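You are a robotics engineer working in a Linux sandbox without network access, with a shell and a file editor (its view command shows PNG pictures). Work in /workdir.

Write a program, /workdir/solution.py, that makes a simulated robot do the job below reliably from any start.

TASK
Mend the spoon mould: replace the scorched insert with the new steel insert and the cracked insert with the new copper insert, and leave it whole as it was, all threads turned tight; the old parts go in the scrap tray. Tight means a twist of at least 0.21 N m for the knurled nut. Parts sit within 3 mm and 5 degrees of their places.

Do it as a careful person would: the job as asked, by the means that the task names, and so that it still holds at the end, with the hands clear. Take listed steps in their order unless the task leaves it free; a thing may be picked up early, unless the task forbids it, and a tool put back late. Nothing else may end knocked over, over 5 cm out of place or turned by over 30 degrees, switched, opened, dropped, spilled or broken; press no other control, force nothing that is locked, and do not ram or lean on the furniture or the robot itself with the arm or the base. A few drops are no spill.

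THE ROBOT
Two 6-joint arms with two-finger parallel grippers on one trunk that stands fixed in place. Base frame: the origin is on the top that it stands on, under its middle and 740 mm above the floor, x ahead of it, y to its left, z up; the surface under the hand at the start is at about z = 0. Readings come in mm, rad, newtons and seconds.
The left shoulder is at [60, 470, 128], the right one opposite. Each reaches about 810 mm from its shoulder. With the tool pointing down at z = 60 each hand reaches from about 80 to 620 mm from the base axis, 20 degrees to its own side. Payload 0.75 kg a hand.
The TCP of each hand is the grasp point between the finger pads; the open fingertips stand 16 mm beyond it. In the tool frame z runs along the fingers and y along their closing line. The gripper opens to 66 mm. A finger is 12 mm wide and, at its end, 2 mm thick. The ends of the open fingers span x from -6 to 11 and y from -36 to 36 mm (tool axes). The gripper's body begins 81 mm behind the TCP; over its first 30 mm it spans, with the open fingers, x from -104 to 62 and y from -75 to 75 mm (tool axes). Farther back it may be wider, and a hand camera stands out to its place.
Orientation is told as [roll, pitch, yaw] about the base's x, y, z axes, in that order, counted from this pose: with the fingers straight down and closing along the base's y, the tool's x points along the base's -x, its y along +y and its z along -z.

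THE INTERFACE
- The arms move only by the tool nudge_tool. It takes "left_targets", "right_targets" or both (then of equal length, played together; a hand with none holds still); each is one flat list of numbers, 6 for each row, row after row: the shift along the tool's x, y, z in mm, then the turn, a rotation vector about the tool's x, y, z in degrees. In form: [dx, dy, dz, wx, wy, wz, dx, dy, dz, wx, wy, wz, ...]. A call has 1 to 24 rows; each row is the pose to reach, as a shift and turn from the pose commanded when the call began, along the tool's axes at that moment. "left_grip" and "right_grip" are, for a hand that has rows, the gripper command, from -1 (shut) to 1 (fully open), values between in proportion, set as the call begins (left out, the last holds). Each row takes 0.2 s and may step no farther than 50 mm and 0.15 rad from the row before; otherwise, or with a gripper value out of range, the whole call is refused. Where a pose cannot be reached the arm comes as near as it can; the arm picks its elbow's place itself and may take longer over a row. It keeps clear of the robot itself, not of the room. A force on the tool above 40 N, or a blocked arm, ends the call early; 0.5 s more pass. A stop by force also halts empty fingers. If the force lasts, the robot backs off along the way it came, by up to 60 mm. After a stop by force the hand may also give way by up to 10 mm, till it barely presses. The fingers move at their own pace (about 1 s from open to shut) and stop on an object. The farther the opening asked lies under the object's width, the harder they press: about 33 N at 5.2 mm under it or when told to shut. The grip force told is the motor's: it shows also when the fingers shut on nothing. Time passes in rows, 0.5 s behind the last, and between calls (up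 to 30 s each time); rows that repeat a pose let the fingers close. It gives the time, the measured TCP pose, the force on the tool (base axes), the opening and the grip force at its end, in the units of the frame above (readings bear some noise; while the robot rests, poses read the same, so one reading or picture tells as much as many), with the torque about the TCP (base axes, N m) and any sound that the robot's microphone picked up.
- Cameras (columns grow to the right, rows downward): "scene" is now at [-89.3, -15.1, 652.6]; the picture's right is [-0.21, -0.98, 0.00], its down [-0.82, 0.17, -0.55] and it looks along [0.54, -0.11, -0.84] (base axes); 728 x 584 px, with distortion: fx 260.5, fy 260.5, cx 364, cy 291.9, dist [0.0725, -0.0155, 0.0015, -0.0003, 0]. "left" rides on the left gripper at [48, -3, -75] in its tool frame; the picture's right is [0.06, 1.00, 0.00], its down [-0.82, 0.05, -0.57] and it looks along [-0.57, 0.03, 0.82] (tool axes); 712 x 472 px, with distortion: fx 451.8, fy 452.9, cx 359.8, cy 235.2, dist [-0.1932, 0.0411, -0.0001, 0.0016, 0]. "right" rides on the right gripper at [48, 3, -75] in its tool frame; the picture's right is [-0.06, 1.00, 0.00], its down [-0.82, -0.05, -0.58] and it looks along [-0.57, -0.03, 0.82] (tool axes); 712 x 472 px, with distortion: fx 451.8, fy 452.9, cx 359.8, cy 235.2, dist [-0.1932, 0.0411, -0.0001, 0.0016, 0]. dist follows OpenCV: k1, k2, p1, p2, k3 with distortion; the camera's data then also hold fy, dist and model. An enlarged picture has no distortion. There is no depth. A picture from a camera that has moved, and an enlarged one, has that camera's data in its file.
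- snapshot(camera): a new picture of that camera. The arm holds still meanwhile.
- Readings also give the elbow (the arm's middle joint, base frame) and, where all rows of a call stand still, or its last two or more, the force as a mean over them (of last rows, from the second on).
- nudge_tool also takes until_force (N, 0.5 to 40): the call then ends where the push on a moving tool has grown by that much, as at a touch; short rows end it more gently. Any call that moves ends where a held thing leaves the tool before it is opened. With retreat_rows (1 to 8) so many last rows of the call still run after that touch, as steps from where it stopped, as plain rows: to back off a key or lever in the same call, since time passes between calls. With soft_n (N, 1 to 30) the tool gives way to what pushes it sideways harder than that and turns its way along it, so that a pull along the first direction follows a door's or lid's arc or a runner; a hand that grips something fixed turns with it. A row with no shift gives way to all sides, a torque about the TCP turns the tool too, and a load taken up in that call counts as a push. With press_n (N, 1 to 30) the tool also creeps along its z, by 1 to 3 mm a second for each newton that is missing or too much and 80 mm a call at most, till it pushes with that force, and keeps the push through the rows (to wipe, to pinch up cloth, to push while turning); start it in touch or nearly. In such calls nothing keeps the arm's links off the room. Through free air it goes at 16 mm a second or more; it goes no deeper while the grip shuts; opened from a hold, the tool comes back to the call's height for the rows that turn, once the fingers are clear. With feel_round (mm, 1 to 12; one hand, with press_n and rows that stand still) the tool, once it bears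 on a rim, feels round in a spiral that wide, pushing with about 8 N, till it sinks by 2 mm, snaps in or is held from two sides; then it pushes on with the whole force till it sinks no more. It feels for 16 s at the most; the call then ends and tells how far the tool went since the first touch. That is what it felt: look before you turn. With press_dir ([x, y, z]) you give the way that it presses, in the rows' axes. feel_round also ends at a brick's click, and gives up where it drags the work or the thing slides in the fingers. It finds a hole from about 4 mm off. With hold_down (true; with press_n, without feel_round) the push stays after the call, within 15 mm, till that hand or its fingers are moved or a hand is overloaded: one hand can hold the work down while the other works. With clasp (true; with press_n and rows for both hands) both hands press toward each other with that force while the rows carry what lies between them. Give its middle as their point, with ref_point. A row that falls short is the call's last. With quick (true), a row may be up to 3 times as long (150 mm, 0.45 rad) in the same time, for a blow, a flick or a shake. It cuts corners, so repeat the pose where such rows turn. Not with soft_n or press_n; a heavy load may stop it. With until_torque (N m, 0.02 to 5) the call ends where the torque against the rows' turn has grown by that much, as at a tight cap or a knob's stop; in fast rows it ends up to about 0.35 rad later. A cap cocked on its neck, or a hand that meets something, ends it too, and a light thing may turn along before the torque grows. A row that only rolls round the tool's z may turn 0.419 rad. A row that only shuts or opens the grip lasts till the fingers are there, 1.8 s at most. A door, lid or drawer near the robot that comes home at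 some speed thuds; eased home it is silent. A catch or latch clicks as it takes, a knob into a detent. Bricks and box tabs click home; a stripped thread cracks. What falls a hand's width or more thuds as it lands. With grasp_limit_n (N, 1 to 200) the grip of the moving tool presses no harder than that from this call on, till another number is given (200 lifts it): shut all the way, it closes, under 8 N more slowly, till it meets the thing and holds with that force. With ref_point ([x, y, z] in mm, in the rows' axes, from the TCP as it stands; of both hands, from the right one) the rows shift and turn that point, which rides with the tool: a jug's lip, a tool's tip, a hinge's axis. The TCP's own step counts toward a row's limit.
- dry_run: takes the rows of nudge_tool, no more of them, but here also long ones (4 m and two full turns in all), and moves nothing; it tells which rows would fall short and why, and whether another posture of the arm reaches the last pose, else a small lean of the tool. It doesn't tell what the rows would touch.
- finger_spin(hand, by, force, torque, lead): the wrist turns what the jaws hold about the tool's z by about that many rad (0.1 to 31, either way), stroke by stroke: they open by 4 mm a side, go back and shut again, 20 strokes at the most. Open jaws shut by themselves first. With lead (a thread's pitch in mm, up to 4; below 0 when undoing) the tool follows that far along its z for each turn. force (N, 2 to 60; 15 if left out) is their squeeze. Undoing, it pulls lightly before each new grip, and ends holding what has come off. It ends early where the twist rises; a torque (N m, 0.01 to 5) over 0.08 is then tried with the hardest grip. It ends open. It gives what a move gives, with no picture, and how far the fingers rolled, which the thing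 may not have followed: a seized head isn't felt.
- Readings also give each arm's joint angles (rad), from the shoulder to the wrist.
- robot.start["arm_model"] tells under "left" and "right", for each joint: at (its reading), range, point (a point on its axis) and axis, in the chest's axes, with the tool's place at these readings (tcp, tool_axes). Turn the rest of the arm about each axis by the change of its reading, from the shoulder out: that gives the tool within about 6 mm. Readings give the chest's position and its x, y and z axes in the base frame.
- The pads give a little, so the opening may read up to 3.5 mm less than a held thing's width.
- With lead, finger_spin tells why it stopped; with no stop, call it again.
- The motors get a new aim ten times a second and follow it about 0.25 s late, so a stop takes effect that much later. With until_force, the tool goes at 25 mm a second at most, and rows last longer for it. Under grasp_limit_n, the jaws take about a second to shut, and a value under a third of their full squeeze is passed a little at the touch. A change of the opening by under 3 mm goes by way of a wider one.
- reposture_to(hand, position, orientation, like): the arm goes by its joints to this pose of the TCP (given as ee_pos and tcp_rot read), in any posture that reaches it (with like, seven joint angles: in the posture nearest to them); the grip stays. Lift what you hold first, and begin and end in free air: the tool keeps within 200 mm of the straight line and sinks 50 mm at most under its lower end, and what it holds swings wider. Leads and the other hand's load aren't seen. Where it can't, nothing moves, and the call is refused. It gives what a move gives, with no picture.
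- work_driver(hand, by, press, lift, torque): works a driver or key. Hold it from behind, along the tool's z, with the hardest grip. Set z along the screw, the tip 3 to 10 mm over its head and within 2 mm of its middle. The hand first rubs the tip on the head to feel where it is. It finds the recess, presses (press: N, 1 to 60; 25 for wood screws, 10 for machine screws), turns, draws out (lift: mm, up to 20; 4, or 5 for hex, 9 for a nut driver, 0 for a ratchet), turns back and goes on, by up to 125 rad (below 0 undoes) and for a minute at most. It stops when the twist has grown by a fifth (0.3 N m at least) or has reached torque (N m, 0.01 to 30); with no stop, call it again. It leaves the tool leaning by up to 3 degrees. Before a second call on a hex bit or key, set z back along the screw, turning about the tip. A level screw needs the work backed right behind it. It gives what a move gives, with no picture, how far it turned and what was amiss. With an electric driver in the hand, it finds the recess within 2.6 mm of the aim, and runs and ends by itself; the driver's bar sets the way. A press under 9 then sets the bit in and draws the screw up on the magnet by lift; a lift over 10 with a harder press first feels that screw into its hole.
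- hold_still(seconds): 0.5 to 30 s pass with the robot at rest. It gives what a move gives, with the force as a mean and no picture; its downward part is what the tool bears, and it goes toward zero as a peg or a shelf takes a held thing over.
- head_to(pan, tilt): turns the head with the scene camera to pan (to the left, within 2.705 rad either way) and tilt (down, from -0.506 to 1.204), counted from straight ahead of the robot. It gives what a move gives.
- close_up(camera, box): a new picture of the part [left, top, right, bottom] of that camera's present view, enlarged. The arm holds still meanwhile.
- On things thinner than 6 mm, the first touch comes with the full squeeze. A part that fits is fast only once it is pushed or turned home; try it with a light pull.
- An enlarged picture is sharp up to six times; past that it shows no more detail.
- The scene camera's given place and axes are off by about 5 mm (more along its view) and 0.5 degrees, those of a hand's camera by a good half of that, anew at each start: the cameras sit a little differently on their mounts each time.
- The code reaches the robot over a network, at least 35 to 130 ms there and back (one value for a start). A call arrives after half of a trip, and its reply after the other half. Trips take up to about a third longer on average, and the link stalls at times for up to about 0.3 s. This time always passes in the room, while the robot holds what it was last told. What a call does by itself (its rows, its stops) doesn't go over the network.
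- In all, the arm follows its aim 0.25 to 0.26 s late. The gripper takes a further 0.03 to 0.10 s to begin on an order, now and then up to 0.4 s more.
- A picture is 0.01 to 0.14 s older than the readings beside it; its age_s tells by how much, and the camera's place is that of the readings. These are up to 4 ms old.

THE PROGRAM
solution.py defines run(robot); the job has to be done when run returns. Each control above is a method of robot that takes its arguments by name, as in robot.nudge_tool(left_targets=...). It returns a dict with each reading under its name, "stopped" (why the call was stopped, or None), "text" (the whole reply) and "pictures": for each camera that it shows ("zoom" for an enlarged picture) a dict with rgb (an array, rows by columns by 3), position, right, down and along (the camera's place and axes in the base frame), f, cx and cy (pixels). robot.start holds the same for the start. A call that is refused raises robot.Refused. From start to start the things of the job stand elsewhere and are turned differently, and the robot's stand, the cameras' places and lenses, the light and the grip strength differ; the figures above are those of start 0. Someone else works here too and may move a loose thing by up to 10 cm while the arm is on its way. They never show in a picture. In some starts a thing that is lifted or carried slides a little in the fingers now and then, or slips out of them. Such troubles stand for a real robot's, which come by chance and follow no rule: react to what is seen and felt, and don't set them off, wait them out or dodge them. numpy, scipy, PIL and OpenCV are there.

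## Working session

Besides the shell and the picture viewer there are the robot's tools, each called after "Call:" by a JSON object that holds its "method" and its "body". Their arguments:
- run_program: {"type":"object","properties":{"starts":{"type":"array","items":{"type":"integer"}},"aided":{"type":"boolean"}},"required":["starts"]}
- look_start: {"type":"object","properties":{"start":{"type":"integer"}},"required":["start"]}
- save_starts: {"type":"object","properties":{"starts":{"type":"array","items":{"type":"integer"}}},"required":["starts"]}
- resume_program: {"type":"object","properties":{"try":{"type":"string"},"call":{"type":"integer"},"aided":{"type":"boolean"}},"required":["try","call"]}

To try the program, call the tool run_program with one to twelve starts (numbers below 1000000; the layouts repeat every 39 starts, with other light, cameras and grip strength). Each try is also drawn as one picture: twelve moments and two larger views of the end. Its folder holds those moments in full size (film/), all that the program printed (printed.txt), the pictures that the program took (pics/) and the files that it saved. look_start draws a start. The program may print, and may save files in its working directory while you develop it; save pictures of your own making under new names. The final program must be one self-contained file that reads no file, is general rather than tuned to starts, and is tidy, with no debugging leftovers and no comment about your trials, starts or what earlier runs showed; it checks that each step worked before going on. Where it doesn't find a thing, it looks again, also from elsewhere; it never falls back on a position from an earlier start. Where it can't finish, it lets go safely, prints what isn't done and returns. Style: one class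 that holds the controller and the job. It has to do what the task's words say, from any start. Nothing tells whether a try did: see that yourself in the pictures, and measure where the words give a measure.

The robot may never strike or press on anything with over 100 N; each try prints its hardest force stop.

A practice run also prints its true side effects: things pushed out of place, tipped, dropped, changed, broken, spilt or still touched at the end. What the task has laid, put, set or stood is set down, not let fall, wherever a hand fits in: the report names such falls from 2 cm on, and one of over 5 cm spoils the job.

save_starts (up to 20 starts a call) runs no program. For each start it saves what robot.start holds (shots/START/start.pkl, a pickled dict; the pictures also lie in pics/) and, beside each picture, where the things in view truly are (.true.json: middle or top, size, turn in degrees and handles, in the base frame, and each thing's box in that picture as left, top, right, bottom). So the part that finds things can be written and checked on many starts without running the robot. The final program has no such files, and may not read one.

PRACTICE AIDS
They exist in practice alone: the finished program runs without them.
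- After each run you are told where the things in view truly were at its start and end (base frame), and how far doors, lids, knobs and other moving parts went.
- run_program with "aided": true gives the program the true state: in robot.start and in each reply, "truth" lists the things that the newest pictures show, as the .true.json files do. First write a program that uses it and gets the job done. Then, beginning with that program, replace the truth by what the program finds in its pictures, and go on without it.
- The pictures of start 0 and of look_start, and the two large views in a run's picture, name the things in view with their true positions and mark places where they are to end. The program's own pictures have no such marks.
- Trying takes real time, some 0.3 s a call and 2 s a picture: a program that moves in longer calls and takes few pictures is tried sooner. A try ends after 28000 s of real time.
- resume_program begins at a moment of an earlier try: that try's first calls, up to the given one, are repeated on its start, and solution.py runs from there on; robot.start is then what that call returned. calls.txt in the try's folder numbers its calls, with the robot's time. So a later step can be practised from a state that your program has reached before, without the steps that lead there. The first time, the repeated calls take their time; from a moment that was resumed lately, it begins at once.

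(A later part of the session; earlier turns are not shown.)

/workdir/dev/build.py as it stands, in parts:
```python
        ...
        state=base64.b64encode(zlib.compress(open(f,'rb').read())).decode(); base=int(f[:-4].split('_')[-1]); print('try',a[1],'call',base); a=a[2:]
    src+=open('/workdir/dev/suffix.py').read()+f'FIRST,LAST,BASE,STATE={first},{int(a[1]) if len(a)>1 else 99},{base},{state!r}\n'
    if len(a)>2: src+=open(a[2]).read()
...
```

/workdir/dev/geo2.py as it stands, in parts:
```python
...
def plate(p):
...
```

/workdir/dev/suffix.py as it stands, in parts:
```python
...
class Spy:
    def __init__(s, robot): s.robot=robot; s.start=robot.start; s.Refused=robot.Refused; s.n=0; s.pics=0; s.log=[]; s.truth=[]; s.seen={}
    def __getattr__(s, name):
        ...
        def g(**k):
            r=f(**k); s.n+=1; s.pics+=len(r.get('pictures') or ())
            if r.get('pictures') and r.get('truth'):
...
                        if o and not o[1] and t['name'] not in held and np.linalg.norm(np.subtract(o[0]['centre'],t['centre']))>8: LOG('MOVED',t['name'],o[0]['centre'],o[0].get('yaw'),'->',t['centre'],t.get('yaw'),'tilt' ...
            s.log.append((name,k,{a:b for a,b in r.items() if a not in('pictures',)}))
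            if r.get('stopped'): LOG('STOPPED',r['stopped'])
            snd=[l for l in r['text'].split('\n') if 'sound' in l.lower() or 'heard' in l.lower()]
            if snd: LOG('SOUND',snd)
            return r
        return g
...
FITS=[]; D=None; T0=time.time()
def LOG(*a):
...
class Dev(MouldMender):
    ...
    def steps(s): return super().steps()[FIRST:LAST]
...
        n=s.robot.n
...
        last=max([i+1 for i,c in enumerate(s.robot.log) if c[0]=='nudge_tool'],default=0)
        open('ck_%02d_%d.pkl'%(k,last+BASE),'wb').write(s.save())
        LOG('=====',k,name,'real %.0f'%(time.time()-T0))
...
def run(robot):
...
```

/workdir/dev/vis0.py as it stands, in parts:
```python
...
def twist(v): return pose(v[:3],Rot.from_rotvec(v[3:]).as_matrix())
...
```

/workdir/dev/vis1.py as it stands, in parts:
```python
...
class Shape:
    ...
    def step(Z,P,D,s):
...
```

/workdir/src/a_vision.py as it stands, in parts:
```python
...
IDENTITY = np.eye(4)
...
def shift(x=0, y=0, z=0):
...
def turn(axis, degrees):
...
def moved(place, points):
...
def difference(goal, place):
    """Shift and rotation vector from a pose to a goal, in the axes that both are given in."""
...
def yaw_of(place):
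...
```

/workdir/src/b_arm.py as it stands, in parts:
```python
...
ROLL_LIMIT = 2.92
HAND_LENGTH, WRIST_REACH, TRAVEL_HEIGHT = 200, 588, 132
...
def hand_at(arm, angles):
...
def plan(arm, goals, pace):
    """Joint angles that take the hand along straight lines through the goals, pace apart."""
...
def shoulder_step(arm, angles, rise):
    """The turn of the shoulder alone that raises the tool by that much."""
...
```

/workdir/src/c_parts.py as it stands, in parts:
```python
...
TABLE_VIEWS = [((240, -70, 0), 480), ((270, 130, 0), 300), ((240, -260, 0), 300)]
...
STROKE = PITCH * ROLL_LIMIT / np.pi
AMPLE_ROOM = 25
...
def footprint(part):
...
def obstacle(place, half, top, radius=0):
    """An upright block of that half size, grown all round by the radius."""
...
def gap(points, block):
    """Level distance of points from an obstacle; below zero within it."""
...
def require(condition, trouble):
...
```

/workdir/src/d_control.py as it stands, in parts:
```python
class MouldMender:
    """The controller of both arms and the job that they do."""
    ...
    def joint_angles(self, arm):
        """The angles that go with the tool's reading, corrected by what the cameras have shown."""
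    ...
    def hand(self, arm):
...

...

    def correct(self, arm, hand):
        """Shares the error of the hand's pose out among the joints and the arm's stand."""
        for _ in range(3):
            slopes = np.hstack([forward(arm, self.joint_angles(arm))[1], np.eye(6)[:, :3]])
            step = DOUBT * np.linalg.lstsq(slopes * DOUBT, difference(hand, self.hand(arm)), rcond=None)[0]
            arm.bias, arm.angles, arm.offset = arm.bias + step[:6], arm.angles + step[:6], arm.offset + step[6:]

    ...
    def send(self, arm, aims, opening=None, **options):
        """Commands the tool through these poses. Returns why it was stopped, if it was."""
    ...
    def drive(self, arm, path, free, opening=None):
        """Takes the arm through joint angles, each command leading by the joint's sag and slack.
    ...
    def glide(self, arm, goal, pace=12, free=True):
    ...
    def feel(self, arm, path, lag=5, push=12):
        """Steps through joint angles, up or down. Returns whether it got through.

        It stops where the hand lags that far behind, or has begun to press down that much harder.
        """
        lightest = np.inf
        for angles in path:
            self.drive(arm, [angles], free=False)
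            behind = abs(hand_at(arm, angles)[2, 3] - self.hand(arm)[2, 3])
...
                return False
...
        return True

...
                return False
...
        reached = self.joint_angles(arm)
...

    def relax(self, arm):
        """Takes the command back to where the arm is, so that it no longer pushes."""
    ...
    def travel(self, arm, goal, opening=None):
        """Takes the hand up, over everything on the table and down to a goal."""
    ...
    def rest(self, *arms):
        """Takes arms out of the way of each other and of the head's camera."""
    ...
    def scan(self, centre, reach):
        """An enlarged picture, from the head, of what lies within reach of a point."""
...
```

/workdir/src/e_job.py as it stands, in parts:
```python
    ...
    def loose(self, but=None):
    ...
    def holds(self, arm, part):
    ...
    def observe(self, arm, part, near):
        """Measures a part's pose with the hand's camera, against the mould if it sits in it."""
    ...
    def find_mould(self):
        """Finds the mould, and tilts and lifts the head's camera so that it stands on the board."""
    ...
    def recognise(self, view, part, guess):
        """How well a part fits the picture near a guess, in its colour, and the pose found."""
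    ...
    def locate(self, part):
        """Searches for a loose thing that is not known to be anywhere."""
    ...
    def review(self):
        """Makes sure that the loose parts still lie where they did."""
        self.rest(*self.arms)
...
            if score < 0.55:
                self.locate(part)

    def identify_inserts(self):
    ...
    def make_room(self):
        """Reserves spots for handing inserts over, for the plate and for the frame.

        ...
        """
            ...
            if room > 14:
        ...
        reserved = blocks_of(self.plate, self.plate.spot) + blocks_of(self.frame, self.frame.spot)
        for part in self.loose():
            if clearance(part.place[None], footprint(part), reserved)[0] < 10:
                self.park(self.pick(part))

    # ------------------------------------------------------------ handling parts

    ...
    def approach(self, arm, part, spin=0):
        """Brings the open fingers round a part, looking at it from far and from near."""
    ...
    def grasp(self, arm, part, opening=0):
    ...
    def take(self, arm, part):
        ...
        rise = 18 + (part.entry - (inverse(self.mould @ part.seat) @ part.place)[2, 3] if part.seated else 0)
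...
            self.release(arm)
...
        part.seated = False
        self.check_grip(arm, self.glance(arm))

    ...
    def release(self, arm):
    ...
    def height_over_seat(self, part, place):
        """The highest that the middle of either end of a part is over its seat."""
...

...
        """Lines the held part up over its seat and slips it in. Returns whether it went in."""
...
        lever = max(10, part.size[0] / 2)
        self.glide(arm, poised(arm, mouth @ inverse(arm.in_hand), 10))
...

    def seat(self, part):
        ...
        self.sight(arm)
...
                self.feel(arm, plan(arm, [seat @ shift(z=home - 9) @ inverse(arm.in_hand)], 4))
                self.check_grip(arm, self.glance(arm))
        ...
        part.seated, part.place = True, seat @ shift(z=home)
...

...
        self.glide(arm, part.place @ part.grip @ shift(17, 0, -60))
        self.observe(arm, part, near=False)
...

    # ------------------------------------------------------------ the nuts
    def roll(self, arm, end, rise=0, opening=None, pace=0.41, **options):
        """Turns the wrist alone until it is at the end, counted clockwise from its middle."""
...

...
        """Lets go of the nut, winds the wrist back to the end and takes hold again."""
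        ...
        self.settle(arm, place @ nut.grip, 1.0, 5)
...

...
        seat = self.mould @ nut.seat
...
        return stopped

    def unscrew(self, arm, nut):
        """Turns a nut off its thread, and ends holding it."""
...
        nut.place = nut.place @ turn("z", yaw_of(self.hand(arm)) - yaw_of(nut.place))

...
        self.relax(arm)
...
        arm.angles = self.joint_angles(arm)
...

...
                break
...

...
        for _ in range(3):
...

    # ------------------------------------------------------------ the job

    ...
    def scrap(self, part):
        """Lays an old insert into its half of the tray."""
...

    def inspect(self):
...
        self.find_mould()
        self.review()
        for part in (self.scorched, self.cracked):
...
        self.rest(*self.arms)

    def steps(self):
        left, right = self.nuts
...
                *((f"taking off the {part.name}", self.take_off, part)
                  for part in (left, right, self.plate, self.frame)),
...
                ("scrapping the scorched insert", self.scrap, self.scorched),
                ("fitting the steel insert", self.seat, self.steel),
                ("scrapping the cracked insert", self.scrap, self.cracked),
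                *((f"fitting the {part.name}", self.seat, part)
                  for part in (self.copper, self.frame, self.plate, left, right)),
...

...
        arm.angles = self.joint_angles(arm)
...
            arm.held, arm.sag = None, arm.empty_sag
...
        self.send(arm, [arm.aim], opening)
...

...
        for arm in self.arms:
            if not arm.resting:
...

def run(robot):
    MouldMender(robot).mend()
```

```bash
cd /workdir; python - <<'E'
import re
def sub(f,a,b):
    s=open(f).read(); assert s.count(a)==1,(f,a,s.count(a)); open(f,'w').write(s.replace(a,b))
c='src/c_parts.py'; d='src/d_control.py'; e='src/e_job.py'
sub(c,'''PITCH, THREAD_LENGTH = 1.25, 8.6
''','''PITCH, THREAD_LENGTH = 1.25, 7.5
SNUG, TIGHT = 0.3, 0.6
''')
sub(d,'''    def correct(self, arm, hand):''','''    def push(self, arm):
        """How hard the hand presses down; below zero it pulls up."""
        return self.readings[arm.side + "_wrist_force"][2]

    def correct(self, arm, hand):''')
sub(d,'''            force = self.readings[arm.side + "_wrist_force"][2]
            if behind > lag or behind > 2 and force > lightest + push:
                return False
            lightest = min(lightest, max(force, 0))
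        return True
''','''            if behind > lag or behind > 2 and self.push(arm) > lightest + push:
                return False
            lightest = min(lightest, max(self.push(arm), 0))
        return True

    def lift(self, arm, rise):
        """Takes up the hand's load with the shoulder, then raises it. Returns whether it came."""
        start = self.hand(arm)
        while self.hand(arm)[2, 3] < start[2, 3] + 1.5:
            if self.push(arm) < -28 or hand_at(arm, arm.angles)[2, 3] > start[2, 3] + 35:
                return False
            self.drive(arm, [arm.angles + shoulder_step(arm, arm.angles, 3)], free=False)
        reached = self.joint_angles(arm)
        arm.sag, arm.angles = arm.sag + arm.angles - reached, reached
        return self.feel(arm, plan(arm, [shift(z=rise) @ start], 6), lag=14)
''')
sub(e,'''        way = part.place if part.seated else IDENTITY
        lifted = self.feel(arm, plan(arm, [shift(*way[:3, 2] * rise) @ self.hand(arm)], 6), lag=14)
        require(lifted, f"the {part.name} is stuck")
''','''        if not self.lift(arm, max(rise, 18)):
            self.release(arm)
            raise RuntimeError(f"the {part.name} is stuck")
''')
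sub(e,'''    def enter(self, arm, part):
        """Lines the held part up over its seat and slips it in. Returns whether it went in."""
        mouth = self.mould @ part.seat @ shift(z=part.entry)
''','''    def enter(self, arm, part, aside):
        """Lines the held part up over its seat and slips it in. Returns whether it went in."""
        mouth = self.mould @ part.seat @ shift(*aside, part.entry)
''')
sub(e,'''        for _ in range(6):
            if self.enter(arm, part):
''','''        for count in range(12):
            aside = 0.7 * (count > 2) * np.array([np.cos(2.4 * count), np.sin(2.4 * count)])
            if self.enter(arm, part, aside):
''')
sub(e,'''        self.glide(arm, part.place @ part.grip @ shift(17, 0, -60))
        self.observe(arm, part, near=False)
''','''        self.check_seat(arm, part, home)

    def check_seat(self, arm, part, height=0):
        """Backs the hand away from a part, and makes sure that it sits that high over its seat."""
        self.glide(arm, part.place @ part.grip @ shift(17, 0, -60))
        self.observe(arm, part, near=False)
        miss = difference(self.mould @ part.seat @ shift(z=height), part.place)
        require(np.abs(miss[:3]).max() < 2.7 and np.abs(miss[3:]).max() < 0.05,
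                f"the {part.name} does not sit right")
''')
s=open(e).read()
a=s.index('    def unscrew(self'); b=s.index('    # ------------------------------------------------------------ the job')
s=s[:a]+'''    def stroke(self, arm, nut, sense, **options):
        """Turns a nut by nearly a turn, clockwise for sense 1. Returns why it stopped, if it did."""
        seat = self.mould @ nut.seat
        self.regrip(arm, nut, -sense * ROLL_LIMIT)
        stopped = self.roll(arm, sense * ROLL_LIMIT, -sense * STROKE, **options)
        height = self.height_over_seat(nut, nut.place) - sense * STROKE
        nut.place = seat @ shift(z=np.clip(height, 0, THREAD_LENGTH))
        return stopped

    def unscrew(self, arm, nut):
        """Turns a nut off its thread, and ends holding it."""
        left = THREAD_LENGTH + 1 - self.height_over_seat(nut, nut.place)
        for _ in range(max(1, int(np.ceil(left / STROKE)))):
            require(not self.stroke(arm, nut, -1), f"the {nut.name} does not turn")
        nut.place = nut.place @ turn("z", yaw_of(self.hand(arm)) - yaw_of(nut.place))

    def leave_nut(self, arm, nut):
        """Lets go of a nut on its thread, and makes sure that it is as far down as reckoned."""
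        self.relax(arm)
        self.send(arm, [arm.aim], opening=nut.opening)
        arm.angles = self.joint_angles(arm)
        self.glide(arm, self.hand(arm) @ shift(z=-30), pace=8)
        self.travel(arm, nut.place @ nut.grip @ shift(17, 0, -60))
        self.check_seat(arm, nut)

    def run_down(self, nut):
        """Turns a nut down its thread until it is close over the plate."""
        arm = nut.arm
        self.approach(arm, nut)
        height = min(self.height_over_seat(nut, nut.place), THREAD_LENGTH)
        for _ in range(int(height / STROKE)):
            if self.stroke(arm, nut, 1, until_torque=0.12):
                break
        self.leave_nut(arm, nut)

    def tighten(self, nut, twist=TIGHT):
        """Turns a nut until it bears, then on in small steps until the wrist reads that twist."""
        arm = nut.arm
        self.approach(arm, nut)
        for _ in range(3):
            if self.stroke(arm, nut, 1, until_torque=0.12):
                break
        self.regrip(arm, nut, -2, squeeze=nut.width)
        peak = 0
        for _ in range(70):
            require(not self.send(arm, [arm.aim @ turn("z", 3)]), "the wrist was stopped")
            torque = self.readings[arm.side + "_ft_torque"][2]
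            peak = max(peak, torque)
            if peak > twist or torque < peak - 0.25:
                break
        self.leave_nut(arm, nut)
        require(peak > 0.7 * twist, f"the {nut.name} is not tight")

'''+s[b:]
s=s.replace('''    def regrip(self, arm, nut, end):''','''    def regrip(self, arm, nut, end, squeeze=4):''').replace('self.grasp(arm, nut, 25)','self.grasp(arm, nut, nut.width - squeeze)')
a=s.index('    def tighten(self, nut):\n        pass'); b=s.index('def run(robot)')
s=s[:a]+'''    def inspect(self):
        """Takes the hands clear and looks the finished work over."""
        self.find_mould()
        self.review()
        for part in (self.scorched, self.cracked):
            if gap(moved(part.place, footprint(part)), obstacle(self.tray.place, (65, 85), 0)).max() > 0:
                self.scrap(part)
        self.rest(*self.arms)

    def steps(self):
        left, right = self.nuts
        return [("finding the things", self.survey), ("making room", self.make_room),
                *((f"taking off the {part.name}", self.take_off, part)
                  for part in (left, right, self.plate, self.frame)),
                ("telling the inserts apart", self.identify_inserts),
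                ("scrapping the scorched insert", self.scrap, self.scorched),
                ("fitting the steel insert", self.seat, self.steel),
                ("scrapping the cracked insert", self.scrap, self.cracked),
                *((f"fitting the {part.name}", self.seat, part)
                  for part in (self.copper, self.frame, self.plate, left, right)),
                *((f"running the {nut.name} down", self.run_down, nut) for nut in (left, right)),
                ("turning the right nut snug", self.tighten, right, SNUG),
                *((f"tightening the {nut.name}", self.tighten, nut) for nut in (left, right)),
                ("the last check", self.inspect)]

    def get_clear(self, arm):
        """Takes a hand up from where a step broke off; it keeps what it still holds."""
        arm.angles = self.joint_angles(arm)
        if arm.held and not self.holds(arm, arm.held):
            arm.held.place, arm.held.seated = self.hand(arm) @ arm.in_hand, False
            arm.held, arm.sag = None, arm.empty_sag
        opening = None if arm.held else min(66, max(self.opening(arm) + 12, 43))
        self.send(arm, [arm.aim], opening)
        rise = TRAVEL_HEIGHT - self.hand(arm)[2, 3]
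        if rise > 5:
            self.glide(arm, shift(z=rise) @ self.hand(arm), pace=8, free=False)

    def recover(self):
        """Gets the hands clear and finds everything anew."""
        for arm in self.arms:
            if not arm.resting:
                self.get_clear(arm)
        if self.board is not None:
            self.find_mould()
            self.review()

    def attempt(self, name, step, *arguments):
        """Does a step, over again if something goes wrong. Returns whether it was done."""
        for count in range(5):
            try:
                if count:
                    self.recover()
                step(*arguments)
                return True
            except (RuntimeError, self.robot.Refused) as trouble:
                print(f"While {name}: {trouble}.")
        return False

    def mend(self):
        steps = self.steps()
        while steps and self.attempt(*steps[0]):
            del steps[0]
        print("Not done: " + ", ".join(step[0] for step in steps) if steps else "The mould is mended.")


'''+s[b:]
s=s.replace('''        for part in self.loose():
            score, _ = self.recognise(self.scan(part.place[:3, 3], 160 + 40 * (part.size[0] > 100)), part, part.place)
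            if score < 0.55:
                self.locate(part)
''','''        for part in [self.tray, *self.loose()]:
            view = self.scan(part.place[:3, 3], 160 + 40 * (part.size[0] > 100))
            score, place = self.recognise(view, part, part.place)
            if score < 0.55:
                self.locate(part)
''')
open(e,'w').write(s)
f='dev/suffix.py'
sub(f,'''    def attempt(s,name,step,part):
        k=[n for n,_,_ in MouldMender.steps(s)].index(name)''','''    def recover(s):
        LOG('RECOVER',repr(LAST_TROUBLE[-1:])); super().recover()
    def tighten(s,nut,*a):
        n=s.robot.n
        try: super().tighten(nut,*a)
        finally: LOG(' twist',[c[2][nut.arm.side+'_ft_torque'][2] for c in s.robot.log[n:] if c[0]=='nudge_tool' and len(c[1].get(nut.arm.side+'_targets',()))==6 and abs(c[1][nut.arm.side+'_targets'][5]-3)<1e-3])
    def lift(s,arm,rise):
        n=s.robot.n; a=s.hand(arm); r=super().lift(arm,rise); LOG(' lift',r,s.robot.n-n,rise,difference(s.hand(arm),a)[:3],'sag',arm.sag*1000); return r
    def attempt(s,name,step,*args):
        k=[n[0] for n in MouldMender.steps(s)].index(name)''')
sub(f,"return super().attempt(name,step,part)","return super().attempt(name,step,*args)")
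sub(f,"if r.get('pictures') and r.get('truth'): s.truth=r['truth']","""if r.get('pictures') and r.get('truth'):
                s.truth=r['truth']; held=[a.held.name for a in D.arms if a.held]
                for t in s.truth:
                    if 'centre' in t and t['name']!='knurled nut':
                        o=s.seen.get(t['name']); s.seen[t['name']]=(t,t['name'] in held)
                        if o and not o[1] and t['name'] not in held and np.linalg.norm(np.subtract(o[0]['centre'],t['centre']))>8: LOG('MOVED',t['name'],o[0]['centre'],o[0].get('yaw'),'->',t['centre'],t.get('yaw'),'tilt',t.get('tilt'))""")
sub(f,"s.truth=[]","s.truth=[]; s.seen={}")
sub(f,"FITS=[]; D=None;","""LAST_TROUBLE=[]; _print=print
def print(*a,**k):
    _print(*a,**k)
    if 'file' not in k: LAST_TROUBLE.append(a[0]); LOG('PRINT',*a)
FITS=[]; D=None;""")
E
python dev/build.py dev; grep -n "def relax" -A5 src/d_control.py
```

```text
122:    def relax(self, arm):
123-        """Takes the command back to where the arm is, so that it no longer pushes."""
124-        arm.angles = self.joint_angles(arm)
125-        self.drive(arm, [arm.angles], free=False)
126-
127-    def settle(self, arm, goal, tolerance=0.55, lever=40):
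```

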